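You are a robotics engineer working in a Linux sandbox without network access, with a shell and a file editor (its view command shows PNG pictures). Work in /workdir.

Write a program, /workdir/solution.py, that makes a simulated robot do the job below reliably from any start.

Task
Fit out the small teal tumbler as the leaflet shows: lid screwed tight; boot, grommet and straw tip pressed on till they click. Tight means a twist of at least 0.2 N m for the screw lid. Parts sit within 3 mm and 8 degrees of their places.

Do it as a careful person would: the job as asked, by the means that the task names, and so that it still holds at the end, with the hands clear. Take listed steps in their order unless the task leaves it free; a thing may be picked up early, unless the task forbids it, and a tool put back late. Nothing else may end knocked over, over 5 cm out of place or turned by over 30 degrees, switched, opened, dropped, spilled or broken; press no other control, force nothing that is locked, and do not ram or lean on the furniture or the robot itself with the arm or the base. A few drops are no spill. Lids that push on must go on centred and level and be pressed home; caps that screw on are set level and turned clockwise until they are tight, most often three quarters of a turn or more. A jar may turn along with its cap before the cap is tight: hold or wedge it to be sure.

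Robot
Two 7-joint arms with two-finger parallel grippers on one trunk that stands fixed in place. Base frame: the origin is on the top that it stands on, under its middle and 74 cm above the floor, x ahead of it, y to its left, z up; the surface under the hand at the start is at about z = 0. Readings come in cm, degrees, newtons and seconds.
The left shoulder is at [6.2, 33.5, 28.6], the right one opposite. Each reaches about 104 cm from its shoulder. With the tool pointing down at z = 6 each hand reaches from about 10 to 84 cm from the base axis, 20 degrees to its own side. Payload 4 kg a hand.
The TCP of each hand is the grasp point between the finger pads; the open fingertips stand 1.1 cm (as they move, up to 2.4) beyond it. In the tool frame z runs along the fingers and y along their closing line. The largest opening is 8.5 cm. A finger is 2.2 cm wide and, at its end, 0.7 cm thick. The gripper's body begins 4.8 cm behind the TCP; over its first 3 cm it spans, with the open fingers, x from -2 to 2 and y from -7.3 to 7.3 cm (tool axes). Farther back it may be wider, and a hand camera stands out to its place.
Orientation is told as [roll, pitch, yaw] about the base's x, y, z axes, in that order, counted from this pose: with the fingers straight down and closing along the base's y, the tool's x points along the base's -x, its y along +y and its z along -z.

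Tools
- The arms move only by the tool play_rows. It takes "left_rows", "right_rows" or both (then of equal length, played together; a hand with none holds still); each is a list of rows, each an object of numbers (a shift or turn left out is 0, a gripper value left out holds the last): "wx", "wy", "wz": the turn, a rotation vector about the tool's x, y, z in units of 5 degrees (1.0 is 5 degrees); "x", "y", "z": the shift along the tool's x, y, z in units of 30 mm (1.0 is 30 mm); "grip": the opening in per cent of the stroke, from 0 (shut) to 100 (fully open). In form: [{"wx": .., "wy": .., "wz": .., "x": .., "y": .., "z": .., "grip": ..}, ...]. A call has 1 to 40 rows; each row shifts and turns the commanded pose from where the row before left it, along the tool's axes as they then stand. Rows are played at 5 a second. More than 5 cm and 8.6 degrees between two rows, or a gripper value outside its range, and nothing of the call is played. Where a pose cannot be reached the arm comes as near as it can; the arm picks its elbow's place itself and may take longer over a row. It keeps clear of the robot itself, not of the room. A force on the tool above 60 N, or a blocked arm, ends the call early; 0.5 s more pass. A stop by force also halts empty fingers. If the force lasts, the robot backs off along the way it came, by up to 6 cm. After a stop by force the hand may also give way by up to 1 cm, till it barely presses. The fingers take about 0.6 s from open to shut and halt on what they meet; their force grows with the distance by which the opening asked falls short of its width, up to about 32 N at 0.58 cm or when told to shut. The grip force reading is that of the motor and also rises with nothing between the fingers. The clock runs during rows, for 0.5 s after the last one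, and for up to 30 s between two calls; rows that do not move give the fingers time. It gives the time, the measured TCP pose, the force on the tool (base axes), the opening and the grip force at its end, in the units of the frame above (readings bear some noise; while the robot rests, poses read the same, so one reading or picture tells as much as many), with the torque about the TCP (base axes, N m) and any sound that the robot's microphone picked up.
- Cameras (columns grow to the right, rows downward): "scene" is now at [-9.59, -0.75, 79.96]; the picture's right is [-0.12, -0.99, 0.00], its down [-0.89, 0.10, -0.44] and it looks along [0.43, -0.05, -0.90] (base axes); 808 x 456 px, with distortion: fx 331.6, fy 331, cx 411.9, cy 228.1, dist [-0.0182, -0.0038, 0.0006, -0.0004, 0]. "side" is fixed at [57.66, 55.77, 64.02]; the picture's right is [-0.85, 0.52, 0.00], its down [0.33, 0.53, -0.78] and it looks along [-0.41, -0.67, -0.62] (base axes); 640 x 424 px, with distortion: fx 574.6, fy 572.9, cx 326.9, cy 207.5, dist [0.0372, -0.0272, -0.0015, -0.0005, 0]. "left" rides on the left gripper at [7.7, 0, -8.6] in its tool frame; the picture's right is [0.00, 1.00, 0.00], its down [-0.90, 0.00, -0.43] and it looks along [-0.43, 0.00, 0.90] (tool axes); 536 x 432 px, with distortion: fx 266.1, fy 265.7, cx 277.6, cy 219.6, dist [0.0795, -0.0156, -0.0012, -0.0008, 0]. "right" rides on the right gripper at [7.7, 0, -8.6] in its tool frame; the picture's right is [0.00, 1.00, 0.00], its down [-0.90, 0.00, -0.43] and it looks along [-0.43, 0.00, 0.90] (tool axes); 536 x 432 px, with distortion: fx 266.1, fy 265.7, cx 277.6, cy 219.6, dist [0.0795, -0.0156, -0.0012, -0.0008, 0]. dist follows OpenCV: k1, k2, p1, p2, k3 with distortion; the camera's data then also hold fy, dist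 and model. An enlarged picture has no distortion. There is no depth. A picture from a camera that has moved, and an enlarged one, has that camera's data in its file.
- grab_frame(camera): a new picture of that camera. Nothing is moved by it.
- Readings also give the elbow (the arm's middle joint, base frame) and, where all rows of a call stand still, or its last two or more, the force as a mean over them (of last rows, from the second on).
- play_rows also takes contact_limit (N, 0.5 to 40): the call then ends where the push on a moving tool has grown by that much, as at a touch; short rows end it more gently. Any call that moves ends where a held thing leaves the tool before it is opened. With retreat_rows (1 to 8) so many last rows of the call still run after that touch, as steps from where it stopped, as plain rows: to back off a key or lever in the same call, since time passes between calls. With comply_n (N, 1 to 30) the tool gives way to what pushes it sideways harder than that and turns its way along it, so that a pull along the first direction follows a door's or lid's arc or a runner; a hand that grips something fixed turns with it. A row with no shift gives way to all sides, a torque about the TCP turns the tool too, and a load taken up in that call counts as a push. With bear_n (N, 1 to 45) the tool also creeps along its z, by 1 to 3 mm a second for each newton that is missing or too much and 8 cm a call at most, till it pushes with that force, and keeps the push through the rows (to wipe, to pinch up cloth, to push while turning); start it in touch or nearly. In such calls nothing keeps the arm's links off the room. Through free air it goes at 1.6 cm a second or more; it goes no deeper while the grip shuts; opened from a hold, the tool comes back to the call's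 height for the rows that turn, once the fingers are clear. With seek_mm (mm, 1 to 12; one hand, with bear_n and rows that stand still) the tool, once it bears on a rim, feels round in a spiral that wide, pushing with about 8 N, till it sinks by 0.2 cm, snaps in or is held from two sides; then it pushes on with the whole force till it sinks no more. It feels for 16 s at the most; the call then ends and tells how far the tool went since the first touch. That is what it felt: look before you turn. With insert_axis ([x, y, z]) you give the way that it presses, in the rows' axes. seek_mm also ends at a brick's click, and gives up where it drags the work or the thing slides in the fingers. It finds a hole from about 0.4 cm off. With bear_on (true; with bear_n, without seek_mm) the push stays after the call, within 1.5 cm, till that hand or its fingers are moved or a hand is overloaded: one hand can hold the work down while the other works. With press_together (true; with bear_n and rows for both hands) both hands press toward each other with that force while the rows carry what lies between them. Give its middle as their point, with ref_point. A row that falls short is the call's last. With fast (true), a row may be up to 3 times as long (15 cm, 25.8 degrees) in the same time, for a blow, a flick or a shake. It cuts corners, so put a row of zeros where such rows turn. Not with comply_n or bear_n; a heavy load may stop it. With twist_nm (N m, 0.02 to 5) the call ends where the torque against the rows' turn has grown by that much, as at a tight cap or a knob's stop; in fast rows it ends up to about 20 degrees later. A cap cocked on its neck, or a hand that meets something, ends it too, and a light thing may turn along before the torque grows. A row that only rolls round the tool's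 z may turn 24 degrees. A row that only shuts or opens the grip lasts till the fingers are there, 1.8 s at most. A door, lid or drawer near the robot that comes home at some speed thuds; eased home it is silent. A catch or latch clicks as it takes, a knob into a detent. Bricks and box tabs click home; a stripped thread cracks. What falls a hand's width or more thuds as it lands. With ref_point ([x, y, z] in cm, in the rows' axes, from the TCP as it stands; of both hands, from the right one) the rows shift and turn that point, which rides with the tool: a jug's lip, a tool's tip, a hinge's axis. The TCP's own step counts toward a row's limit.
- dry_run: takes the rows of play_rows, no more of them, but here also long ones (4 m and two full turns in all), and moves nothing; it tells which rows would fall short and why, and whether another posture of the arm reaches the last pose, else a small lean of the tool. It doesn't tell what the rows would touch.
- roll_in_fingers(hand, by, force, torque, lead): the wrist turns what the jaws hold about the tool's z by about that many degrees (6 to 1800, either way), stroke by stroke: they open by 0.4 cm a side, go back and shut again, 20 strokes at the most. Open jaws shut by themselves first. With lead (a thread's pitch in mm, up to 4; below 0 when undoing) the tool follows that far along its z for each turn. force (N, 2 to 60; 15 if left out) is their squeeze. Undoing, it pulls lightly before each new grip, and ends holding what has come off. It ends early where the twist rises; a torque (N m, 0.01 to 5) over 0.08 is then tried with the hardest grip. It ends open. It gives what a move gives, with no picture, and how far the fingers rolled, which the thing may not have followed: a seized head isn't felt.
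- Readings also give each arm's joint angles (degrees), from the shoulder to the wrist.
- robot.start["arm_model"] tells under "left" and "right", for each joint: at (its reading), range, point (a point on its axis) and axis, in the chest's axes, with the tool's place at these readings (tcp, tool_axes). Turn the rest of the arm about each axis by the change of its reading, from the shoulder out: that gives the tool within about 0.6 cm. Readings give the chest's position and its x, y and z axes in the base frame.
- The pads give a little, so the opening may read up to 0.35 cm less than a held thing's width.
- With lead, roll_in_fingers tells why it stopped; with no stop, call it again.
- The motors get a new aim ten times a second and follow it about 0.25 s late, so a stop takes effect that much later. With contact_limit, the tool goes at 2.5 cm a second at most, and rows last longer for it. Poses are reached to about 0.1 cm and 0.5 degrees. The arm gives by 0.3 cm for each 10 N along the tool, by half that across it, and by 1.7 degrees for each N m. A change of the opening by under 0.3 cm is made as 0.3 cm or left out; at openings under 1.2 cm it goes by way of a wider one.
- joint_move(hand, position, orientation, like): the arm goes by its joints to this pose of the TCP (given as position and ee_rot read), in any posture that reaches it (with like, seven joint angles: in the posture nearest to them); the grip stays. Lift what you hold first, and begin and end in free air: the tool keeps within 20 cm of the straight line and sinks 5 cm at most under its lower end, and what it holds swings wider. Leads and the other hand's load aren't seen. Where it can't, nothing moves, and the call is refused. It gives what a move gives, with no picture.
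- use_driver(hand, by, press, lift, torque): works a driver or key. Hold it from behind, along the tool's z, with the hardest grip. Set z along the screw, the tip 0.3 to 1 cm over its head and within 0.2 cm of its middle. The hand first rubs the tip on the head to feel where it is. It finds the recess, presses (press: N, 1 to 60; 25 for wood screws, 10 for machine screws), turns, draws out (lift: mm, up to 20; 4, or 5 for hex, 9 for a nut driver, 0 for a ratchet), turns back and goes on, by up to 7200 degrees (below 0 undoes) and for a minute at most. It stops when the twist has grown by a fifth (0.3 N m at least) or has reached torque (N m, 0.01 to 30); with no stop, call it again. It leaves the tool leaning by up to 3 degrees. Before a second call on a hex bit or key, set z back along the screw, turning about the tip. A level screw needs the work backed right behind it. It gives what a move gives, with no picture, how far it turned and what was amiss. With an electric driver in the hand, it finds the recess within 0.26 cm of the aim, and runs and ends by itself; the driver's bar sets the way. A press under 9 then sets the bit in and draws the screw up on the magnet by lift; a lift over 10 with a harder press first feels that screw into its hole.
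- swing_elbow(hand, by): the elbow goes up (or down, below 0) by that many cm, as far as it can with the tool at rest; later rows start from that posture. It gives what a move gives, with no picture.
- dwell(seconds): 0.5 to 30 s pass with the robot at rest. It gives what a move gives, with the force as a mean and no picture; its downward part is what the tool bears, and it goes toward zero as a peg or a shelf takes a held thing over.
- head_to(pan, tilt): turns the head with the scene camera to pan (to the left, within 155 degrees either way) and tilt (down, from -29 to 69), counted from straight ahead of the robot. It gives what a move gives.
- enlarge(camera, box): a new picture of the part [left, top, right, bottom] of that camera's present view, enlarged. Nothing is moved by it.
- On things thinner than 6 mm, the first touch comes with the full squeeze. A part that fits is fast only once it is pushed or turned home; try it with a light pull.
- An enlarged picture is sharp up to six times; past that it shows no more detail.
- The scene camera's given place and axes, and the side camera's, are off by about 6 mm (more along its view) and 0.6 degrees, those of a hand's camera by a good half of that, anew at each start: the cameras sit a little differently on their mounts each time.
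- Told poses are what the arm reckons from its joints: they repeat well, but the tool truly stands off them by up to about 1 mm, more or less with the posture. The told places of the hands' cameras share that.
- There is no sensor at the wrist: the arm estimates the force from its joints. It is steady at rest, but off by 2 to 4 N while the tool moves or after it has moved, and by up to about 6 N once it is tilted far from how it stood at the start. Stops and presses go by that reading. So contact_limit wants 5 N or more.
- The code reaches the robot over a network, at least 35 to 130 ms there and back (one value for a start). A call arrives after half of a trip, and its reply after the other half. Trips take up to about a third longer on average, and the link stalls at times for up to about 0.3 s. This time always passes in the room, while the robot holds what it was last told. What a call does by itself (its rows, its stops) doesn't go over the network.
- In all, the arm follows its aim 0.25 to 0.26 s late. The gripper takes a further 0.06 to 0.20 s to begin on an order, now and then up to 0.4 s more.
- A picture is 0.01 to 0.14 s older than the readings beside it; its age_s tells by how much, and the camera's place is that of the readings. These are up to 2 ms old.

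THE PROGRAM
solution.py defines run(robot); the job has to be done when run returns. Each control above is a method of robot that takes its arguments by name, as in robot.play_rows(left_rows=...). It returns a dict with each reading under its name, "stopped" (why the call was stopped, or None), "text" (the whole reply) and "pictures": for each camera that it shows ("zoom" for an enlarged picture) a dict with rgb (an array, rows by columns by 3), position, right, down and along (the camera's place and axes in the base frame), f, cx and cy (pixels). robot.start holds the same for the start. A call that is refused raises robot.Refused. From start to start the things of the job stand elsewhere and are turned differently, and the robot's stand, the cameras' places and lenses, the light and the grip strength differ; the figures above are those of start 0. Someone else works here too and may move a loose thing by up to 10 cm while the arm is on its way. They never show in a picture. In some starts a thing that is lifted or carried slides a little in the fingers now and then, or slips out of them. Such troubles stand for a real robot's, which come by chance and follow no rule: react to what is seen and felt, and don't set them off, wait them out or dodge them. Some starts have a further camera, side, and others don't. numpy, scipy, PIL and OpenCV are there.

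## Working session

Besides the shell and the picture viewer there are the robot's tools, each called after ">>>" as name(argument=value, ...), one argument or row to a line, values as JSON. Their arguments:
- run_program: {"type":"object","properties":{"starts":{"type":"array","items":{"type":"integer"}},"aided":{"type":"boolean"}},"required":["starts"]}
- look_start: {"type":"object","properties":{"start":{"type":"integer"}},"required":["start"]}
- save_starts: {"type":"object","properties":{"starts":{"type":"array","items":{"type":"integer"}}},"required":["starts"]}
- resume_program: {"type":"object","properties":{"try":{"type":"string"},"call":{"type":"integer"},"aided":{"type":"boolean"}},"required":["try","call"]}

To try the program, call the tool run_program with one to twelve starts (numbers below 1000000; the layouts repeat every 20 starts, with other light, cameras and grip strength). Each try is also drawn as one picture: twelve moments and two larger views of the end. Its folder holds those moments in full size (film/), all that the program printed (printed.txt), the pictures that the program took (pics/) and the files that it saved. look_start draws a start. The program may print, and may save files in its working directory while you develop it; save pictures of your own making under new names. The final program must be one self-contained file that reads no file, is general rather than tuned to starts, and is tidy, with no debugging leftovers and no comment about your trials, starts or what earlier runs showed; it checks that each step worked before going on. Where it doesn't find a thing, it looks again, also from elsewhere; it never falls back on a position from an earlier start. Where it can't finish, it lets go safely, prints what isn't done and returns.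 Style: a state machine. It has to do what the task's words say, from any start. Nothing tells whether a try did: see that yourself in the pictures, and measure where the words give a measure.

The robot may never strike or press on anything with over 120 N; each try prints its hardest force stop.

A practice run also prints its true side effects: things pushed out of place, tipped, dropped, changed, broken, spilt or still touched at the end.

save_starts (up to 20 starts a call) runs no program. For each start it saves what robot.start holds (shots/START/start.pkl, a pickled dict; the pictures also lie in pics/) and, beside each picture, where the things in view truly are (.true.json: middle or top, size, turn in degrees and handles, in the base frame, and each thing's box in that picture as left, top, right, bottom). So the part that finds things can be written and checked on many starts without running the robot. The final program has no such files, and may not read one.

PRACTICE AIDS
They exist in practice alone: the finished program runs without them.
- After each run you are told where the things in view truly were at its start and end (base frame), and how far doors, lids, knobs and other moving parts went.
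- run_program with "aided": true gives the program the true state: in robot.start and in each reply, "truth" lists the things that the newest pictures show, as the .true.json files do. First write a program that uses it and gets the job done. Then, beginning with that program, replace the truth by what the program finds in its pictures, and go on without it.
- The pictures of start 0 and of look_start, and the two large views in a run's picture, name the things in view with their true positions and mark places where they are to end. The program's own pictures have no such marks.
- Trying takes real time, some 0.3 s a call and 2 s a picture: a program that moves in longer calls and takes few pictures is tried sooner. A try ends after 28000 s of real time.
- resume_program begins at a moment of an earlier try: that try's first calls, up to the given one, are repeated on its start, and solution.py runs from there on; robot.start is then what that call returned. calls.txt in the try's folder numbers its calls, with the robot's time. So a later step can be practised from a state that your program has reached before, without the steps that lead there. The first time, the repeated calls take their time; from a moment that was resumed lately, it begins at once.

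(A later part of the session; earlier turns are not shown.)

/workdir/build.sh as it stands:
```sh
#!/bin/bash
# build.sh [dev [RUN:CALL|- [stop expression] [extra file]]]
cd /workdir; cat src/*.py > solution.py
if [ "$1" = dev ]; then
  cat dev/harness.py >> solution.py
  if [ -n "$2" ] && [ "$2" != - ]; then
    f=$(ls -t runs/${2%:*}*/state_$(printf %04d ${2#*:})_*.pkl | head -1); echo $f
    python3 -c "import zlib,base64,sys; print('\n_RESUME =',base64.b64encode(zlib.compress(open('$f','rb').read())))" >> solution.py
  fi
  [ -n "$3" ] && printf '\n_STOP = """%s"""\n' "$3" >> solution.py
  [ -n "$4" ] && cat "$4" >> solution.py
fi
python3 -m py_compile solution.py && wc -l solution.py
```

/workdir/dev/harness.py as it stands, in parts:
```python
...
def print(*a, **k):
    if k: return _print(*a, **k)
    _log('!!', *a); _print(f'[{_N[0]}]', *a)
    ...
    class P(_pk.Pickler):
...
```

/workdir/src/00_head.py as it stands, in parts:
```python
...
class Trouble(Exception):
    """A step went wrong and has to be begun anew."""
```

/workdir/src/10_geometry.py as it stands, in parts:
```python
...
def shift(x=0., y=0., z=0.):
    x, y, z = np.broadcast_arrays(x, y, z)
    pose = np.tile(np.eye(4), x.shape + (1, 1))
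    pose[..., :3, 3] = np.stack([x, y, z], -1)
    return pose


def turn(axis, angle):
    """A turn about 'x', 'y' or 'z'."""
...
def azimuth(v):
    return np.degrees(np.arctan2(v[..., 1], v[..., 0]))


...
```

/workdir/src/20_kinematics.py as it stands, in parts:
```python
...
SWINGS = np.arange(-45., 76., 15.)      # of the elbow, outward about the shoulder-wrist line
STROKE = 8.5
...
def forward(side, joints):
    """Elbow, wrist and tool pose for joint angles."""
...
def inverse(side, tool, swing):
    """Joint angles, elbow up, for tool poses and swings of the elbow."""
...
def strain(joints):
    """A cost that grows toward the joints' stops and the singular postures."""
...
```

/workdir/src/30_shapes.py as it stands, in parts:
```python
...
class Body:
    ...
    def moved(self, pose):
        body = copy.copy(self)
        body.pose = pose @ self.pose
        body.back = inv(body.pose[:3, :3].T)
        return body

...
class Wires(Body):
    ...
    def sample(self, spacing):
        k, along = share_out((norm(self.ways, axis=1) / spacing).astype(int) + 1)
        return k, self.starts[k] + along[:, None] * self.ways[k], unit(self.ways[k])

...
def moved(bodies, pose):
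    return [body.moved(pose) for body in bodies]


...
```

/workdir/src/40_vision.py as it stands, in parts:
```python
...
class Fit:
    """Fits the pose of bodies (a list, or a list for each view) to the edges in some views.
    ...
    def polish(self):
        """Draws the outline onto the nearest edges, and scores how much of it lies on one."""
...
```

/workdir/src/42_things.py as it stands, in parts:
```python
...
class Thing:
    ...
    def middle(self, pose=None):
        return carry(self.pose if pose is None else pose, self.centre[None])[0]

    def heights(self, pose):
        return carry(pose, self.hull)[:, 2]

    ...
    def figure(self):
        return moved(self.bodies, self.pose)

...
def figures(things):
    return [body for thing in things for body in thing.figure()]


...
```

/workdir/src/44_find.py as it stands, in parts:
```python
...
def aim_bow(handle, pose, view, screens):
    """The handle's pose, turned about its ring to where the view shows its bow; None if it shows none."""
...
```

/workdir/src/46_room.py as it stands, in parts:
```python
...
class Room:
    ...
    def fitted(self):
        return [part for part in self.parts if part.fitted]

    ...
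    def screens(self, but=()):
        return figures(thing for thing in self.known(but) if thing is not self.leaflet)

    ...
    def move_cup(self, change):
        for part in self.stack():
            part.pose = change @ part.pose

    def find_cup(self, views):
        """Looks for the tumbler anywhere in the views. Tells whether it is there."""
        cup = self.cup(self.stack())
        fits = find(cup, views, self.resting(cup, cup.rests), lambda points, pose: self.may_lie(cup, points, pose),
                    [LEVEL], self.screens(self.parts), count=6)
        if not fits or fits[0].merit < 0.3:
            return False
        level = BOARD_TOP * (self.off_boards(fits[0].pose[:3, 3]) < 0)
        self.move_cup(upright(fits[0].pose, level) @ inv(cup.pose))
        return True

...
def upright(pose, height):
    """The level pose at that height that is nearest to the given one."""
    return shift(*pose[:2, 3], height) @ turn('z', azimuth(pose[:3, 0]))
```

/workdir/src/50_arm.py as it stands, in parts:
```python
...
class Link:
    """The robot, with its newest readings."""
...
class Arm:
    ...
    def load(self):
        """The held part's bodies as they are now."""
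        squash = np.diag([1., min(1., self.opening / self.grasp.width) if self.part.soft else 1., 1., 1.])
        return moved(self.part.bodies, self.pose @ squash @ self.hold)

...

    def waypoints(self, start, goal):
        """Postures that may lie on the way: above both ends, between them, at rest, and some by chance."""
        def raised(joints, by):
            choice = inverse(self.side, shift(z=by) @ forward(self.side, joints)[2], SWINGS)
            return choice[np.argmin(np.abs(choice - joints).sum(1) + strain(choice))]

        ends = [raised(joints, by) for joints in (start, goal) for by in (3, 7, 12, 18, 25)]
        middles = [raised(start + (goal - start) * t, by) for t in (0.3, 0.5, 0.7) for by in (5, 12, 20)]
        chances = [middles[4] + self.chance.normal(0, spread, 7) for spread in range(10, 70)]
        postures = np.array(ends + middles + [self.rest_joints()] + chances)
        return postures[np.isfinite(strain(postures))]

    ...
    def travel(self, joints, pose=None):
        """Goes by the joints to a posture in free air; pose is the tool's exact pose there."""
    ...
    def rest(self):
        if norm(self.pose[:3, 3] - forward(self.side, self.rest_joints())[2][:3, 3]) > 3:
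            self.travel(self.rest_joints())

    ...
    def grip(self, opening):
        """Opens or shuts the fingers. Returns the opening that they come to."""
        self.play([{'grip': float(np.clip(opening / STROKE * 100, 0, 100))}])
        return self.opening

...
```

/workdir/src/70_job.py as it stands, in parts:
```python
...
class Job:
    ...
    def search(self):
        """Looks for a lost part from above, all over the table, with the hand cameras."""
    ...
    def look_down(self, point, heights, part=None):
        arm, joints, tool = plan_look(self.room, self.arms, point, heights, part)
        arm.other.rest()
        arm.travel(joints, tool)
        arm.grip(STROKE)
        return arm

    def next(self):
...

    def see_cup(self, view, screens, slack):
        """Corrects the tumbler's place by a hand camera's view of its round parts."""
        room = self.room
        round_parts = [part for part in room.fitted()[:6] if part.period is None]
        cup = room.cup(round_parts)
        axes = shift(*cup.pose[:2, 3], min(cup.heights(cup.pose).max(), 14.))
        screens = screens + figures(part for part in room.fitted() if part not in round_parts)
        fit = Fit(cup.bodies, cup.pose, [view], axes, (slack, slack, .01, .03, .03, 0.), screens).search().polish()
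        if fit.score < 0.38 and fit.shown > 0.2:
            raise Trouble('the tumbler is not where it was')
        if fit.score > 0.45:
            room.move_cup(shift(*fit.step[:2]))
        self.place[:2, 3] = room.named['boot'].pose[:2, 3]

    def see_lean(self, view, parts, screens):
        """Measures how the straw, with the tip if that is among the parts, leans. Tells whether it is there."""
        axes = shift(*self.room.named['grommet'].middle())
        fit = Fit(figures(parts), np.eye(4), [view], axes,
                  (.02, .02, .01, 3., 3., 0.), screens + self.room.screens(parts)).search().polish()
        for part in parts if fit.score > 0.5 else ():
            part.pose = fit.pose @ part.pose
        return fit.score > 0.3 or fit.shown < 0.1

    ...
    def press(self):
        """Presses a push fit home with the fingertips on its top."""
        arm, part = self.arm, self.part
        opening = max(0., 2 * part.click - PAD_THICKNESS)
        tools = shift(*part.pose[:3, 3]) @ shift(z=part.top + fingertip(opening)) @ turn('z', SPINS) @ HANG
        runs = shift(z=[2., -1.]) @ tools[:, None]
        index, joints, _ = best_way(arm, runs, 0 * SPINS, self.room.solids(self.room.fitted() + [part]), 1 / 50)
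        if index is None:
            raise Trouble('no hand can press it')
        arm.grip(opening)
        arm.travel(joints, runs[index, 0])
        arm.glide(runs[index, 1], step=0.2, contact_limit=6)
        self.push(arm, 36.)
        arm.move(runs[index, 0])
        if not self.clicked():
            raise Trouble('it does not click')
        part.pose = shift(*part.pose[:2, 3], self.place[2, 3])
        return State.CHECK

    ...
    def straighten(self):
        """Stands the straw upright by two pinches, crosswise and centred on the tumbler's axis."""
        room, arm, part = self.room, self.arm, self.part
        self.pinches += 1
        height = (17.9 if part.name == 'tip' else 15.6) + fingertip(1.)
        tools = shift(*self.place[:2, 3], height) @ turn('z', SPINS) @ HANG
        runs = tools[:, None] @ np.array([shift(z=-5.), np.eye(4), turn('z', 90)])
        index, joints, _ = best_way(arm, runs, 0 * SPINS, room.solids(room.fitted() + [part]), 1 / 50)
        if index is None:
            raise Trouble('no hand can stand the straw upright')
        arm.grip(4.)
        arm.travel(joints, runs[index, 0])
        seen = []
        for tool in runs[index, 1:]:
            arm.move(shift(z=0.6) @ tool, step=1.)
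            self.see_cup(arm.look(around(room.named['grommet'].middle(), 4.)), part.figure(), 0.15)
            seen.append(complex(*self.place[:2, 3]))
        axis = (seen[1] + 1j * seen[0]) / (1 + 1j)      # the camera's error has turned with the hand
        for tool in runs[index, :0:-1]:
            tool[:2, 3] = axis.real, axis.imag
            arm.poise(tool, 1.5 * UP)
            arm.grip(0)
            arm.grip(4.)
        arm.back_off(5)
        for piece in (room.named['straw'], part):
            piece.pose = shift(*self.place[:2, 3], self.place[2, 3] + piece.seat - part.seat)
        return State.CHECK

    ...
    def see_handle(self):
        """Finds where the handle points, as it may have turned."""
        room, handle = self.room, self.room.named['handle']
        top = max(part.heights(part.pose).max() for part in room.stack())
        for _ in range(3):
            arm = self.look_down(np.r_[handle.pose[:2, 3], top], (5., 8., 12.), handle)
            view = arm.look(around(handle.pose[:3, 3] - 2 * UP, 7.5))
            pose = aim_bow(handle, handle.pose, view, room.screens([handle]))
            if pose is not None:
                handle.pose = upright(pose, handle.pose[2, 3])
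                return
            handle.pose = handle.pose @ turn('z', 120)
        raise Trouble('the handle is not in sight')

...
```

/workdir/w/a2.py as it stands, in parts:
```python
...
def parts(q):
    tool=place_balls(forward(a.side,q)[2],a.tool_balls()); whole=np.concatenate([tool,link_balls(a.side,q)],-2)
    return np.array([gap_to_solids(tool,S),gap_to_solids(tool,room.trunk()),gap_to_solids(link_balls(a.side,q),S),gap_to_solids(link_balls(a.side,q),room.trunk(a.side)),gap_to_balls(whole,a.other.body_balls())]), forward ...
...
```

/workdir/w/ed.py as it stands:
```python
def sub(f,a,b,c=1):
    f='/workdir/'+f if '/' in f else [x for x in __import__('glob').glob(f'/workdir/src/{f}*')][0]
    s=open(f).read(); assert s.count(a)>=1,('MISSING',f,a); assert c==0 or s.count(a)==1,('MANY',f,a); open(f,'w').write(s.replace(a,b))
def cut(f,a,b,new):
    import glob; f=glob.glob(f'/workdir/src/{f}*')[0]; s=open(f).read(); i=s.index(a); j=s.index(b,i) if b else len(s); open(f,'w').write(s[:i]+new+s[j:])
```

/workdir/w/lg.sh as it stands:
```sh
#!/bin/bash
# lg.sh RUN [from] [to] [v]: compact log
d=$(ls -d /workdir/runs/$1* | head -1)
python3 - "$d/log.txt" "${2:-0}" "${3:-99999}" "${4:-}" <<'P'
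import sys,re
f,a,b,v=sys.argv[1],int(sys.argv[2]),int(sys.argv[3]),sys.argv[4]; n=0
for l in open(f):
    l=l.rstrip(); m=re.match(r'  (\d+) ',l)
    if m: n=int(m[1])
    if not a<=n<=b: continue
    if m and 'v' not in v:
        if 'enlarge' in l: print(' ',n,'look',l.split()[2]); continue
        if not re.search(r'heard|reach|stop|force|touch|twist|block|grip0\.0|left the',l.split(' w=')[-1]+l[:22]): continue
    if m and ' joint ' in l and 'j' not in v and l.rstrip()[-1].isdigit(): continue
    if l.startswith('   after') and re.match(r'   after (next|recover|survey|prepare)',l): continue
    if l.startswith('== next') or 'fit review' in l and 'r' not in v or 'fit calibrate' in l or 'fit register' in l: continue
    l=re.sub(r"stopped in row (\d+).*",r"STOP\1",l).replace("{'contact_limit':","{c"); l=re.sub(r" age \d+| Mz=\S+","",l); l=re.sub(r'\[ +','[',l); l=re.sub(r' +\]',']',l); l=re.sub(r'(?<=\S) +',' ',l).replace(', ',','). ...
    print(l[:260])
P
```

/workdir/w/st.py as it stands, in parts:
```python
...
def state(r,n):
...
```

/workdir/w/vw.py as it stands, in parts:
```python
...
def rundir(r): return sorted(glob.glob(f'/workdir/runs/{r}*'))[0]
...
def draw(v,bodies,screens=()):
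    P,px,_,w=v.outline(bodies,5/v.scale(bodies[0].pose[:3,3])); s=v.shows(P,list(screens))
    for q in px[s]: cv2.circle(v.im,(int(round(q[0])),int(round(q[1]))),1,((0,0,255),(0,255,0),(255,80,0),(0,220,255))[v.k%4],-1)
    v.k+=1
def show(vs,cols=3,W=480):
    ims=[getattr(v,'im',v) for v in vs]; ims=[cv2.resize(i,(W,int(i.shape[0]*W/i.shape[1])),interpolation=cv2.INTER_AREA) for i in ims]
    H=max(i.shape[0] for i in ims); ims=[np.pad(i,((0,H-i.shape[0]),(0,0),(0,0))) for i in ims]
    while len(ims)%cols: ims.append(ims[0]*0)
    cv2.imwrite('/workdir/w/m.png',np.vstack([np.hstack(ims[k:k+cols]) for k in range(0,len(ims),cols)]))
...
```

```bash
cd /workdir; cat > w/t16.py <<'E'
import glob,pickle,sys,re,numpy as np
def wrap(a,p): return (a+p/2)%p-p/2
az=lambda P: np.degrees(np.arctan2(P[1,0],P[0,0]))
for d in sorted(glob.glob('runs/'+sys.argv[1]+'*')):
    L=open(d+'/log.txt').read(); out=[]
    m=re.search(r'== inspect daisy \[(\d+)\]',L)
    if not m: continue
    last=None
    for f in sorted(glob.glob(d+'/view_*.pkl')):
        n=int(f[-8:-4])
        if n<int(m[1]): continue
        D=pickle.load(open(f,'rb')); t=D['truth']; h=t['ring handle']; s=t['daisy topper']
        if abs(s['centre'][2]-15.3)>.5:
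            est=wrap(az(D['poses']['handle'])-h['yaw'],360); continue
        x=f"{wrap(s['yaw']-h['yaw'],60):.0f}(h{h['yaw']})"
        if x!=last: out.append(f'{n}:{x}')
        last=x
    print(d[5:],f'handle est err {est:.1f}',*out)
E
python3 w/t16.py '02[345]'
```

```text
023_start104 handle est err -0.5 375:0(h-166.0)
023_start105 handle est err -0.5 336:-1(h-165.0)
023_start108 handle est err -0.3 455:-1(h-163.0) 482:6(h-163.0) 528:0(h-163.0)
023_start111 handle est err -1.1 381:0(h-166.0) 426:-1(h-166.0) 447:0(h-166.0)
023_start115 handle est err -8.7 446:-9(h-166.0)
023_start116 handle est err -1.4 350:0(h-165.0) 395:-1(h-165.0)
024_start202 handle est err 4.2 456:5(h-164.0) 519:4(h-163.0)
024_start206 handle est err 4.0 454:4(h-161.0)
024_start207 handle est err -0.7 373:-1(h-162.0)
024_start209 handle est err 0.5 385:1(h-165.0)
024_start210 handle est err -1.1 374:-1(h-165.0) 422:-2(h-165.0)
024_start212 handle est err 1.4 519:1(h-153.0)
024_start214 handle est err -0.8 393:-1(h-155.0)
024_start218 handle est err -1.5 370:-2(h-165.0) 412:-1(h-165.0)
025_start202 handle est err 4.5 375:4(h-161.0)
025_start212 handle est err -0.2 413:0(h-173.0) 500:1(h-173.0)
025_start213 handle est err 1.4 416:1(h-162.0) 456:0(h-162.0)
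025_start217 handle est err -1.5 428:-1(h-162.0)
```

```bash
cd /workdir; cat > w/t17.py <<'E'
exec(open('w/vw.py').read())
import re
vs=[]
for r in sys.argv[1:]:
    L=open(rundir(r)+'/log.txt').read()
    for part in ('straw','daisy'):
        m=re.search(rf'== check {part} \[\d+\](.*?)after check',L,re.S); n=int(re.findall(r'(\d+) enlarge',m[1])[-1])
        v,room,D=load(r,n); h=room.named['handle']; t=D['truth']['ring handle']
        pose=aim_bow(h,h.pose,v,room.screens([h])); draw(v,moved(h.bodies,pose),room.screens([h]))
        print(r,n,wrap(azimuth(pose[:3,0])-t['yaw']),h.middle(pose)-t['centre'],t['tilt'],'cup err',room.named['lid'].middle()-D['truth']['screw lid']['centre'],'rel',wrap(azimuth(v.eye-h.pose[:3,3])-t['yaw']),v.eye-h.pose[:3,3]); vs.append(v)
show(vs,2,560)
E
python3 w/t17.py 025_start202 024_start206
```

```text
025_start202 334 4.485634178170471 [-0.   -0.03  0.14] 0 cup err [-0.04  0.01  0.05] rel 41.679066871745505 [-3.81 -6.79 21.75]
025_start202 380 5.625394773019053 [-0.19 -0.06  0.11] 0 cup err [-0.28  0.04  0.05] rel 41.86651356995765 [-3.78 -6.78 21.67]
024_start206 420 4.010855963973256 [ 0.03 -0.02  0.1 ] 0 cup err [-0.15  0.    0.05] rel 39.34447322597748 [-3.89 -6.3  21.32]
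024_start206 462 3.4716753443358925 [ 0.06 -0.03  0.11] 0 cup err [-0.02  0.03  0.05] rel 38.744791842269194 [-3.93 -6.23 21.34]
```

View /workdir/w/m.png

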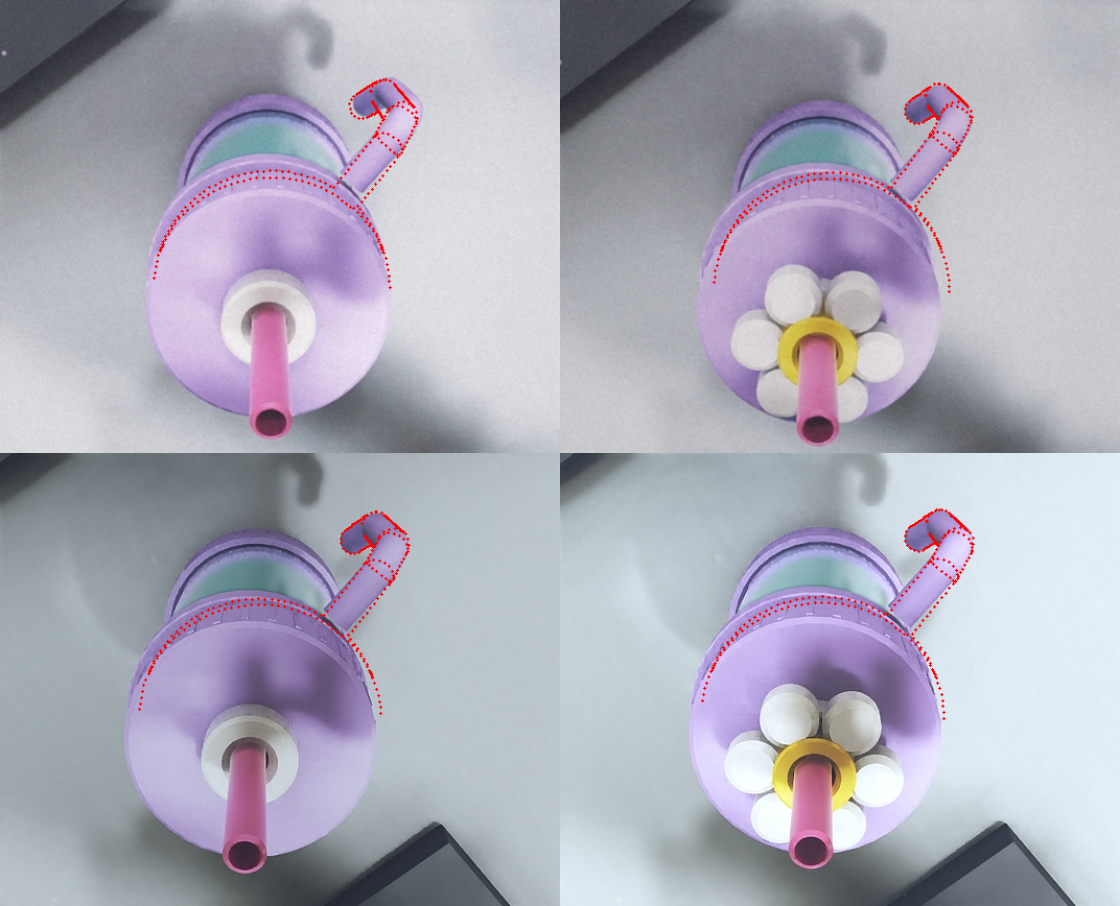

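```bash
cd /workdir; cat > w/e2.py <<'E'
exec(open('w/ed.py').read())
cut('70',"    def see_cup(self","    def see_lean",'''    def see_cup(self, view, screens, slack):
        """Corrects the tumbler's place by a hand camera's view."""
        self.room.move_cup(self.room.cup_shift(view, screens, slack))
        self.place[:2, 3] = self.room.named['boot'].pose[:2, 3]

''')
sub('46','''    def find_cup(self, views):''','''    def cup_shift(self, view, screens, slack):
        """How far from its known place a hand camera shows the tumbler, going by its round parts."""
        round_parts = [part for part in self.fitted()[:6] if part.period is None]
        cup = self.cup(round_parts)
        axes = shift(*cup.pose[:2, 3], min(cup.heights(cup.pose).max(), 14.))
        screens = screens + figures(part for part in self.fitted() if part not in round_parts)
        fit = Fit(cup.bodies, cup.pose, [view], axes, (slack, slack, .01, .03, .03, 0.), screens).search().polish()
        if fit.score < 0.38 and fit.shown > 0.2:
            raise Trouble('the tumbler is not where it was')
        return shift(*fit.step[:2] * (fit.score > 0.45))

    def find_cup(self, views):''')
sub('70','''            pose = aim_bow(handle, handle.pose, view, room.screens([handle]))
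            if pose is not None:
                handle.pose = upright(pose, handle.pose[2, 3])
''','''            aside = room.cup_shift(view, self.part.figure(), 0.4)
            pose = aim_bow(handle, aside @ handle.pose, view, room.screens([handle]))
            if pose is not None:
                handle.pose = shift(*handle.pose[:3, 3]) @ turn('z', azimuth(pose[:3, 0]))
''')
sub('70','''        arm.grip(4.)
        arm.travel(joints, runs[index, 0])
''','''        arm.other.rest()
        arm.grip(4.)
        arm.travel(joints, runs[index, 0])
''')
sub('70','''        arm.grip(opening)
        arm.travel(joints, runs[index, 0])
''','''        arm.other.rest()
        arm.grip(opening)
        arm.travel(joints, runs[index, 0])
''')
cut('50',"    def waypoints(self","        chances = ",'''    def waypoints(self, start, goal):
        """Postures that may lie on the way: off both ends, between them, at rest, and some by chance."""
        def raised(joints, by, back=0.):
            choice = inverse(self.side, shift(z=by) @ forward(self.side, joints)[2] @ shift(z=-back), SWINGS)
            return choice[np.argmin(np.abs(choice - joints).sum(1) + strain(choice))]

        ends = [raised(joints, *way) for joints in (start, goal)
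                for way in ((3, 0), (7, 0), (12, 0), (18, 0), (25, 0), (0, 3), (0, 7), (6, 6))]
        middles = [raised(start + (goal - start) * t, by) for t in (0.3, 0.5, 0.7) for by in (5, 12, 20)]
''')
E
python3 w/e2.py; cat > dev/drop.py <<'E'

# ---- dev only: forced drops
import random as _rd
_R = _rd.Random(); _DROP = {}; _DROPPED = []
_PARTS = ['boot', 'tumbler', 'handle', 'seal', 'lid', 'grommet', 'straw', 'daisy', 'tip']
for _n in _R.sample(_CHOICE, _COUNT): _DROP[_n] = _R.choice([1, 2, 2, 3, 3, 4, 5])
_call2 = Link.call
def _c2(self, control, **kw):
    r = _call2(self, control, **kw); job = _J[0]
    arm = next((a for a in job.arms if a.part and a.part.name in _DROP), None)
    rows = arm and kw.get(arm.side + '_rows')
    if arm and job.state.name in ('PICK', 'LINE_UP') and (kw.get('hand') == arm.side or rows and 'grip' not in rows[0]):
        name = arm.part.name; _DROP[name] -= 1
        if _DROP[name] <= 0:
            del _DROP[name]; print('FORCED DROP', name, arm.pose[:3, 3])
            _call2(self, 'play_rows', **{arm.side + '_rows': [{'grip': min(100., (arm.opening + 1.0) / STROKE * 100)}, {'x': 0.}, {'x': 0.}]})
            r = _call2(self, 'play_rows', **{arm.side + '_rows': [{'grip': 0.}]}); r['stopped'] = 'the held thing left the tool (forced)'
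    return r
Link.call = _c2
E
(echo "_CHOICE = ['boot', 'tumbler', 'handle', 'seal', 'lid', 'grommet', 'straw', 'daisy', 'tip']; _COUNT = 3"; cat dev/drop.py) > w/x.py; ./build.sh dev - "" w/x.py
```

```text
2449 solution.py
```

>>> run_program(
  starts=[319,303,300,301,305,311],
  aided=true,
)

```text
start 319: the program ran to its end; ended at 798 s after 489 calls; force stops 0; side effects: none; picture: runs/026_start319/film.png
truly, at the start (base frame, cm): silicone boot middle [25.6, -1.2, 1.3], turned -61.0 degrees; ring handle middle [21.0, 18.7, 5.9], turned -102.0 degrees; seal ring middle [23.6, 28.3, 2.9], turned -102.0 degrees; drinking straw middle [34.3, -23.5, 9.1], turned -89.0 degrees; daisy topper middle [23.2, -19.2, 3.2], turned -89.0 degrees; small teal tumbler middle [33.9, 14.5, 4.6], turned -57.0 degrees; screw lid middle [31.6, -12.0, 2.8], turned 166.0 degrees; straw grommet middle [23.1, -13.7, 2.0], turned -89.0 degrees; straw tip middle [23.3, -24.7, 3.9], turned -89.0 degrees; tumbler leaflet middle [54.3, 1.3, 13.3], turned -84.0 degrees; cup parts board middle [27.6, 21.1, 4.6], turned -102.0 degrees; lid parts board middle [29.2, -19.1, 1.7], turned -89.0 degrees; mica tub middle [61.5, -62.0, 3.5], turned -75.0 degrees
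truly, at the end (base frame, cm): silicone boot middle [25.6, -1.3, 1.3], turned -108.0 degrees; ring handle middle [24.2, -1.6, 8.4], turned -166.0 degrees; seal ring middle [25.6, -1.3, 12.9], turned -39.0 degrees; drinking straw middle [25.7, -1.2, 10.1], turned -15.0 degrees; daisy topper middle [25.5, -1.3, 15.3], turned -106.0 degrees; small teal tumbler middle [25.6, -1.3, 6.8], turned -109.0 degrees; screw lid middle [25.6, -1.3, 12.8], turned 16.0 degrees; straw grommet middle [25.6, -1.3, 14.0], turned -134.0 degrees; straw tip middle [25.5, -1.3, 19.3], turned -45.0 degrees
[59] FORCED DROP tumbler [25.54 -1.14 19.94]
[61] tumbler: the left arm was stopped: the held thing left the tool (forced)
[76] tumbler: the tumbler is not where it was
[165] FORCED DROP seal [27.72 -0.66 20.36]
[167] seal: the right arm was stopped: the held thing left the tool (forced)
[182] seal: it sits askew
[185] seal: it sits askew
[357] FORCED DROP straw [25.62 -1.29 33.77]
[359] straw: it slipped out of the fingers
[489] The tumbler is fitted out.
cpu 98

start 303: the program ran to its end; ended at 813 s after 495 calls; force stops 0; side effects: none; picture: runs/026_start303/film.png
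truly, at the start (base frame, cm): silicone boot middle [18.8, -4.2, 1.3], turned -89.0 degrees; ring handle middle [20.4, 12.2, 5.9], turned -86.0 degrees; seal ring middle [20.2, 22.1, 2.9], turned -86.0 degrees; drinking straw middle [28.6, -28.1, 9.1], turned -106.0 degrees; daisy topper middle [19.2, -20.8, 3.2], turned -106.0 degrees; small teal tumbler middle [35.3, 10.7, 4.6], turned -6.0 degrees; screw lid middle [36.0, -15.6, 2.2], turned -9.0 degrees; straw grommet middle [20.7, -15.5, 2.0], turned -106.0 degrees; straw tip middle [17.7, -26.1, 3.9], turned -106.0 degrees; tumbler leaflet middle [51.0, -2.0, 13.3], turned -92.0 degrees; lid parts board middle [25.0, -22.5, 1.7], turned -106.0 degrees; mica tub middle [56.5, -67.0, 3.5], turned -74.0 degrees; cup parts board middle [26.1, 16.3, 4.6], turned -86.0 degrees
truly, at the end (base frame, cm): silicone boot middle [19.2, -4.2, 1.3], turned -137.0 degrees; ring handle middle [17.8, -4.4, 8.4], turned -168.0 degrees; seal ring middle [19.2, -4.3, 12.9], turned -75.0 degrees; drinking straw middle [19.2, -4.1, 10.1], turned 2.0 degrees; daisy topper middle [19.2, -4.2, 15.3], turned -109.0 degrees; small teal tumbler middle [19.2, -4.2, 6.8], turned -168.0 degrees; screw lid middle [19.2, -4.2, 12.8], turned -79.0 degrees; straw grommet middle [19.2, -4.2, 14.0], turned -88.0 degrees; straw tip middle [19.2, -4.2, 19.3], turned -150.0 degrees
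[141] FORCED DROP seal [20.04 -2.43 20.39]
[143] seal: the right arm was stopped: the held thing left the tool (forced)
[158] seal: it sits askew
[166] seal: it sits askew
[323] FORCED DROP grommet [19.19 -4.05 21.75]
[325] grommet: the left arm was stopped: the held thing left the tool (forced)
[495] The tumbler is fitted out.
cpu 82

start 300: the program ran to its end; ended at 894 s after 549 calls; force stops 0; side effects: none; picture: runs/026_start300/film.png
truly, at the start (base frame, cm): silicone boot middle [21.5, -1.5, 1.3], turned -82.0 degrees; ring handle middle [23.3, 15.6, 5.9], turned -69.0 degrees; seal ring middle [20.2, 25.0, 2.9], turned -69.0 degrees; drinking straw middle [32.9, -24.4, 9.1], turned -108.0 degrees; daisy topper middle [23.8, -16.8, 3.2], turned -108.0 degrees; small teal tumbler middle [35.5, 17.6, 4.6], turned -57.0 degrees; screw lid middle [32.1, -15.8, 2.8], turned -73.0 degrees; straw grommet middle [25.5, -11.6, 2.0], turned -108.0 degrees; straw tip middle [22.1, -22.1, 3.9], turned -108.0 degrees; tumbler leaflet middle [54.3, -0.3, 13.3], turned -91.0 degrees; lid parts board middle [29.5, -18.6, 1.7], turned -108.0 degrees; cup parts board middle [27.6, 21.1, 4.6], turned -69.0 degrees
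truly, at the end (base frame, cm): silicone boot middle [21.9, -1.4, 1.3], turned -128.0 degrees; ring handle middle [20.5, -1.5, 8.4], turned -178.0 degrees; seal ring middle [22.0, -1.3, 12.9], turned 139.0 degrees; drinking straw middle [21.9, -1.3, 10.1], turned -12.0 degrees; daisy topper middle [22.0, -1.4, 15.3], turned -117.0 degrees; small teal tumbler middle [21.9, -1.4, 6.8], turned -179.0 degrees; screw lid middle [21.9, -1.4, 12.8], turned 150.0 degrees; straw grommet middle [21.9, -1.4, 14.0], turned -98.0 degrees; straw tip middle [21.9, -1.4, 19.4], turned -106.0 degrees
[136] FORCED DROP seal [21.01 10.83 19.17]
[138] seal: the right arm was stopped: the held thing left the tool (forced)
[337] FORCED DROP straw [ 32.99 -24.43  22.06]
[339] straw: it slipped out of the fingers
[424] FORCED DROP daisy [ 24.05 -16.86   8.89]
[426] daisy: it slipped out of the fingers
[549] The tumbler is fitted out.
cpu 98

start 301: the program ran to its end; ended at 1087 s after 628 calls; force stops 0; side effects: none; picture: runs/026_start301/film.png
truly, at the start (base frame, cm): silicone boot middle [25.3, 5.5, 1.3], turned -111.0 degrees; ring handle middle [24.3, 23.9, 5.9], turned -94.0 degrees; seal ring middle [25.5, 33.8, 2.9], turned -94.0 degrees; drinking straw middle [29.7, -18.2, 9.1], turned -106.0 degrees; daisy topper middle [20.4, -10.9, 3.2], turned -106.0 degrees; small teal tumbler middle [38.4, 32.6, 4.6], turned -98.0 degrees; screw lid middle [28.3, -9.7, 2.8], turned -141.0 degrees; straw grommet middle [21.9, -5.6, 2.0], turned -106.0 degrees; straw tip middle [18.9, -16.2, 3.9], turned -106.0 degrees; tumbler leaflet middle [54.2, 3.2, 13.3], turned -92.0 degrees; cup parts board middle [30.5, 27.1, 4.6], turned -94.0 degrees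; lid parts board middle [26.2, -12.5, 1.7], turned -106.0 degrees
truly, at the end (base frame, cm): silicone boot middle [26.8, 5.6, 1.3], turned -163.0 degrees; ring handle middle [25.6, 6.7, 8.4], turned 137.0 degrees; seal ring middle [26.7, 5.7, 12.9], turned 158.0 degrees; drinking straw middle [26.7, 5.6, 10.1], turned -35.0 degrees; daisy topper middle [26.8, 5.6, 15.3], turned -42.0 degrees; small teal tumbler middle [26.8, 5.6, 6.8], turned -36.0 degrees; screw lid middle [26.8, 5.6, 12.8], turned 66.0 degrees; straw grommet middle [26.8, 5.6, 14.0], turned -93.0 degrees; straw tip middle [26.8, 5.7, 19.4], turned -79.0 degrees
[108] FORCED DROP handle [25.38  5.6  19.09]
[110] handle: the right arm was stopped: the held thing left the tool (forced)
[126] handle: it sits askew
[129] handle: it sits too high
[132] handle: it has moved
[147] handle: it sits askew
[153] handle: it sits askew
[404] FORCED DROP daisy [26.79  5.75 25.75]
[406] daisy: the left arm was stopped: the held thing left the tool (forced)
[428] daisy: no petal points along the handle
[444] daisy: no petal points along the handle
[463] daisy: the straw is not where it was
[502] daisy: no petal points along the handle
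[517] daisy: no petal points along the handle
[628] The tumbler is fitted out.
cpu 127

start 305: the program ran to its end; ended at 1842 s after 1139 calls; force stops 0; side effects: none; picture: runs/026_start305/film.png
truly, at the start (base frame, cm): silicone boot middle [23.6, -3.1, 1.3], turned -78.0 degrees; ring handle middle [22.9, 13.4, 5.9], turned -89.0 degrees; seal ring middle [23.1, 23.3, 2.9], turned -89.0 degrees; drinking straw middle [32.5, -26.0, 9.1], turned -98.0 degrees; daisy topper middle [22.2, -20.0, 3.2], turned -98.0 degrees; small teal tumbler middle [32.0, 22.1, 4.6], turned -40.0 degrees; screw lid middle [34.2, -13.4, 2.8], turned 58.0 degrees; straw grommet middle [23.0, -14.5, 2.0], turned -98.0 degrees; straw tip middle [21.4, -25.4, 3.9], turned -98.0 degrees; tumbler leaflet middle [53.7, -3.3, 13.3], turned -85.0 degrees; mica tub middle [61.5, -62.0, 3.5], turned -74.0 degrees; lid parts board middle [28.2, -20.8, 1.7], turned -98.0 degrees; cup parts board middle [28.8, 17.2, 4.6], turned -89.0 degrees
truly, at the end (base frame, cm): silicone boot middle [23.0, -3.3, 1.3], turned -128.0 degrees; ring handle middle [21.5, -3.5, 8.4], turned -173.0 degrees; seal ring middle [23.0, -3.2, 12.9], turned -96.0 degrees; drinking straw middle [23.0, -2.7, 10.0], turned -62.0 degrees; daisy topper middle [23.1, -3.5, 15.3], turned -114.0 degrees; small teal tumbler middle [23.0, -3.3, 6.8], turned -52.0 degrees; screw lid middle [23.0, -3.3, 12.8], turned -17.0 degrees; straw grommet middle [23.0, -3.3, 14.0], turned -122.0 degrees; straw tip middle [35.1, 1.2, 1.3], turned 8.0 degrees
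[62] FORCED DROP tumbler [23.62 -3.22 20.02]
[64] tumbler: it slipped out of the fingers
[97] tumbler: it does not click
[206] lid: it has moved
[230] FORCED DROP lid [23.19 -2.81 20.42]
[232] lid: the right arm was stopped: the held thing left the tool (forced)
[334] FORCED DROP grommet [24.55 -8.04 25.9 ]
[336] grommet: the right arm was stopped: the held thing left the tool (forced)
[384] grommet: joint_move was refused: it found no way there; nothing moved
[477] grommet: it sits askew
[482] grommet: it sits askew
[556] straw: it is not seen in its place
[562] straw: it is not seen in its place
[577] straw: no hand can take it
[605] straw: the right hand fell short: stopped in row 3 (right hand): the force on the tool changed by as much as was asked; the commanded pose now lies on the row's line, as far along as the tool got
[643] straw: joint_move was refused: it found no way there; nothing moved
[800] tip: it does not click
[833] tip: it does not click
[866] tip: it does not click
[899] tip: it does not click
[933] tip: it does not click
[966] tip: it does not click
[999] tip: it does not click
[1032] tip: it does not click
[1065] tip: it does not click
[1080] tip: it sits askew
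[1084] tip: it sits askew
[1099] tip: the straw is not where it was
[1115] tip: the straw is not where it was
[1137] Not done: tip
cpu 283

start 311: the program ran to its end; ended at 947 s after 554 calls; force stops 0; side effects: none; picture: runs/026_start311/film.png
truly, at the start (base frame, cm): silicone boot middle [23.2, -6.4, 1.3], turned -63.0 degrees; ring handle middle [24.9, 8.0, 5.9], turned -79.0 degrees; seal ring middle [23.6, 17.8, 2.9], turned -79.0 degrees; drinking straw middle [30.2, -31.5, 9.1], turned -100.0 degrees; daisy topper middle [20.1, -25.3, 3.2], turned -100.0 degrees; small teal tumbler middle [36.8, 21.1, 4.6], turned -108.0 degrees; screw lid middle [33.9, -19.6, 2.8], turned -175.0 degrees; straw grommet middle [24.1, -15.6, 0.9], turned -32.0 degrees; straw tip middle [19.2, -30.7, 3.9], turned -100.0 degrees; tumbler leaflet middle [56.6, -5.5, 13.3], turned -91.0 degrees; mica tub middle [61.5, -67.0, 3.5], turned -75.0 degrees; cup parts board middle [30.2, 12.7, 4.6], turned -79.0 degrees; lid parts board middle [26.0, -26.3, 1.7], turned -100.0 degrees
truly, at the end (base frame, cm): silicone boot middle [23.1, -6.3, 1.3], turned -109.0 degrees; ring handle middle [22.4, -7.5, 8.4], turned -121.0 degrees; seal ring middle [23.1, -6.3, 12.9], turned -67.0 degrees; drinking straw middle [23.1, -6.3, 10.1], turned -66.0 degrees; daisy topper middle [23.1, -6.3, 15.3], turned -121.0 degrees; small teal tumbler middle [23.1, -6.3, 6.8], turned -121.0 degrees; screw lid middle [23.1, -6.3, 12.8], turned 83.0 degrees; straw grommet middle [23.1, -6.3, 14.0], turned -89.0 degrees; straw tip middle [23.1, -6.3, 19.3], turned -69.0 degrees
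[100] FORCED DROP handle [23.22 -6.54 19.14]
[102] handle: it slipped out of the fingers
[119] handle: it sits askew
[122] handle: it sits askew
[201] FORCED DROP lid [ 33.91 -19.62  20.29]
[203] lid: the right arm was stopped: the held thing left the tool (forced)
[366] FORCED DROP grommet [34.85 -3.   16.3 ]
[368] grommet: the right arm was stopped: the held thing left the tool (forced)
[554] The tumbler is fitted out.
cpu 107
```

```bash
cd /workdir; w/lg.sh 026_start305 535 665 | grep -vE "fit settled|look_for .* (daisy|tip)|look scene" | cut -c1-200
```

```text
  537 r n9 t=885.1 p=[23.39,-2.48,32.99] r=[0.3,-1.4,-120.1] F=[0.5,0.3,0.3] w=0.82 T[24.1,-1.3,22.8]/16 T[23.3,-2.6,6.8]/1 {c 6.0} STOP4
   after insert cpu 0.0: straw at [23.37 -2.27 10.1] err [0.67 -5.67 9.7] tilt 0.0/90
== check straw [545]
  548 look right
     fit cup_shift score 0.84 shown 0.71 step [-0.08 -0.09 0.] [0.02 -0. -0.]
     fit see_lean score 0.17 shown 0.37 step [-0. 0. -0.] [-2.39 2.52 0.]
  556 look left
     fit cup_shift score 0.78 shown 0.88 step [0.17 -0.26 0.] [-0.03 0. -0.]
     fit <genexpr>:straw score 0.14 shown 0.35 step [0. 0.01 -0.38] [-0.24 0.17 0.02]
     fit <genexpr>:straw score 0.27 shown 0.36 step [0.2 -0.14 -0.02] [11.98 10.87 0.23]
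     look_on_cup straw: none
!! straw: it is not seen in its place
   after check cpu 2.1: straw at [23.29 -2.36 10.1] err [0.59 -5.76 9.7] tilt 0.0/90
== check straw [556]
  559 look left
     fit cup_shift score 0.68 shown 0.74 step [0.17 -0.25 0.] [-0.01 -0.01 -0.]
     fit see_lean score 0.24 shown 0.37 step [0. 0. 0.] [-0.11 7.38 0.]
  562 look left
     fit cup_shift score 0.83 shown 0.78 step [-0.07 -0.03 -0.] [-0. 0.02 -0.]
     fit <genexpr>:straw score 0.12 shown 0.37 step [-0. -0. -0.05] [0.05 -0.01 0.02]
     fit <genexpr>:straw score 0.33 shown 0.37 step [-0.18 -0.03 -0.21] [9.77 -4.72 -0.23]
     look_on_cup straw: none
!! straw: it is not seen in its place
   after check cpu 2.1: straw: none
== survey straw [562]
     fit <genexpr>:board score 0.95 shown 1.00 step [-0.04 0.04 0.02] [0.04 0. 0.34]
     fit <genexpr>:board score 0.95 shown 1.00 step [-0. 0.06 0.03] [-0.05 0.02 0.19]
     look_for 0.65 straw at [22.83 3.36 0.41] err [0.13 -0.04 0.01] tilt 90.0/90
== inspect straw [571]
  577 look left
     look_for 0.70 straw at [22.73 3.33 0.26] err [0.03 -0.07 -0.14] tilt 89.6/90
   after inspect cpu 1.6: straw at [22.68 3.36 0.4] err [-0.02 -0.04 -0.] tilt 90.0/90
== pick straw [577]
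   after pick cpu 0.2: straw at [22.68 3.36 0.4] err [-0.02 -0.04 -0.] tilt 90.0/90
!! straw: no hand can take it
== recover straw [577]
== survey straw [579]
     fit <genexpr>:board score 0.94 shown 1.00 step [0.02 -0.02 0.03] [0.06 0.05 0.37]
     fit <genexpr>:board score 0.95 shown 1.00 step [-0.03 0.01 0.02] [-0.03 0.05 0.45]
     look_for 0.62 straw at [22.72 3.33 0.3] err [0.02 -0.07 -0.1] tilt 89.7/90
== inspect straw [588]
  595 look right
     look_for 0.84 straw at [22.8 3.21 0.31] err [0.1 -0.19 -0.09] tilt 88.9/90
   after inspect cpu 1.9: straw at [22.82 3.22 0.4] err [0.12 -0.18 0.] tilt 90.0/90
== pick straw [595]
   MOVED ring handle [21.9,-2.8,8.4] [21.0,-1.8,8.7] 8
   MOVED seal ring [23.3,-2.4,12.9] [22.1,-1.1,13.2] 8
   MOVED screw lid [23.3,-2.4,12.8] [22.1,-1.1,13.1] 8
   MOVED straw grommet [23.3,-2.4,14.0] [22.1,-1.0,14.2] 8
  603 look right
     fit pick:straw score 0.75 shown 1.00 step [0.11 0.24 -0.] [0. -0. 0.12]
   MOVED ring handle [21.0,-1.7,8.7] [21.5,-3.1,8.5] 1
   MOVED seal ring [22.1,-0.9,13.2] [22.9,-2.8,13.0] 1
   MOVED small teal tumbler [22.5,-1.8,7.1] [22.9,-2.8,6.8] 1
   MOVED screw lid [22.2,-0.9,13.1] [22.9,-2.9,12.9] 1
   MOVED straw grommet [22.1,-0.8,14.2] [23.0,-2.9,14.0] 1
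  605 r n6 t=1018.9 p=[26.93,5.19,5.23] r=[0.1,-1.0,-161.1] F=[-0.2,1.2,-1.3] w=2.38 T[22.7,3.4,0.4]/90 T[22.9,-2.8,6.8]/1 {c 7} STOP3
   after pick cpu 0.6: straw at [22.92 3.46 0.4] err [0.22 0.06 -0.] tilt 90.0/90
!! straw: the right hand fell short: STOP3
== recover straw [605]
== survey straw [610]
     fit <genexpr>:board score 0.96 shown 1.00 step [0.02 -0.03 0.01] [0.03 0.12 0.19]
     fit <genexpr>:board score 0.96 shown 1.00 step [-0.04 -0. 0.03] [-0.07 0.03 -0.]
     look_for 0.72 straw at [22.88 3.38 0.37] err [0.18 -0.02 -0.03] tilt 90.8/90
== inspect straw [619]
  625 look right
     look_for 0.74 straw at [22.99 3.53 0.14] err [0.29 0.13 -0.26] tilt 84.4/90
   after inspect cpu 1.9: straw at [22.65 3.51 0.4] err [-0.05 0.11 -0.] tilt 90.0/90
== pick straw [625]
  634 look left
     fit pick:straw score 0.90 shown 0.83 step [0.24 -0.31 0.] [0. -0. 0.69]
  637 l grip0.0 t=1082.7 p=[26.72,4.56,2.56] r=[0.1,-0.2,19.4] F=[0.0,0.3,-0.5] w=0.82 T[22.8,3.2,0.4]/90 T[22.9,-2.8,6.8]/0
   after pick cpu 0.7: straw at [24.5 3.22 4.36] err [0.2 0.02 -0.04] tilt 90.0/90
== hand_over straw [638]
  639 look left
     fit <genexpr> score 0.88 shown 0.66 step [0.01 -0.17 -0.] [0.15 0.18 0.33]
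     fit <genexpr> score 0.89 shown 0.64 step [0.14 -0.17 -0.11] [1.05 0.18 0.35]
   REFUSED joint_move {hand: left,position: [21.2,-4.4,34.2],orientation: [99.9,-46.6,139.3],like: [0.4,43.5,-27.0,126.1,-74.9,82.4,25.4]} [array([1.1,30.9,-37.5,118.4,-44.2,82.8,37.1]),array([-92.2,4
   after hand_over cpu 3.9: straw at [10.63 -0.75 30.71] err [-0.07 0.25 -0.19] tilt 77.6/102
!! straw: joint_move was refused: it found no way there; nothing moved
== recover straw [643]
== survey straw [644]
     fit <genexpr>:board score 0.96 shown 1.00 step [0.01 -0.11 0.03] [0.06 0.08 0.51]
     fit <genexpr>:board score 0.96 shown 1.00 step [-0.03 0.03 0.02] [-0.05 0.08 0.49]
== line_up straw [652]
   after line_up cpu 0.0: straw at [38.07 45.16 44.86] err [-0.13 0.26 -0.04] tilt 90.5/90
== hand_over straw [652]
  653 look left
     fit <genexpr> score 0.86 shown 0.74 step [0.07 0.2 0.] [-0.21 -0.46 0.01]
     fit <genexpr> score 0.86 shown 0.74 step [0.22 0.19 0.06] [-1.24 -2.74 -0.06]
  660 look right
     fit <genexpr> score 0.91 shown 0.68 step [0.14 -0.13 -0.03] [0.01 0.29 -0.55]
     fit <genexpr> score 0.92 shown 0.69 step [0.25 -0.08 -0.] [0.53 0.35 -0.66]
  663 r grip0.0 t=1136.5 p=[35.35,3.57,25.18] r=[-5.5,6.8,-42.9] F=[2.9,2.0,-0.8] w=0.82 T[34.1,3.6,16.4]/172 T[22.9,-2.8,6.8]/0
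   after hand_over cpu 3.2: straw at [33.95 3.53 16.42] err [-0.05 0.03 0.02] tilt 8.8/172
== line_up straw [665]
```

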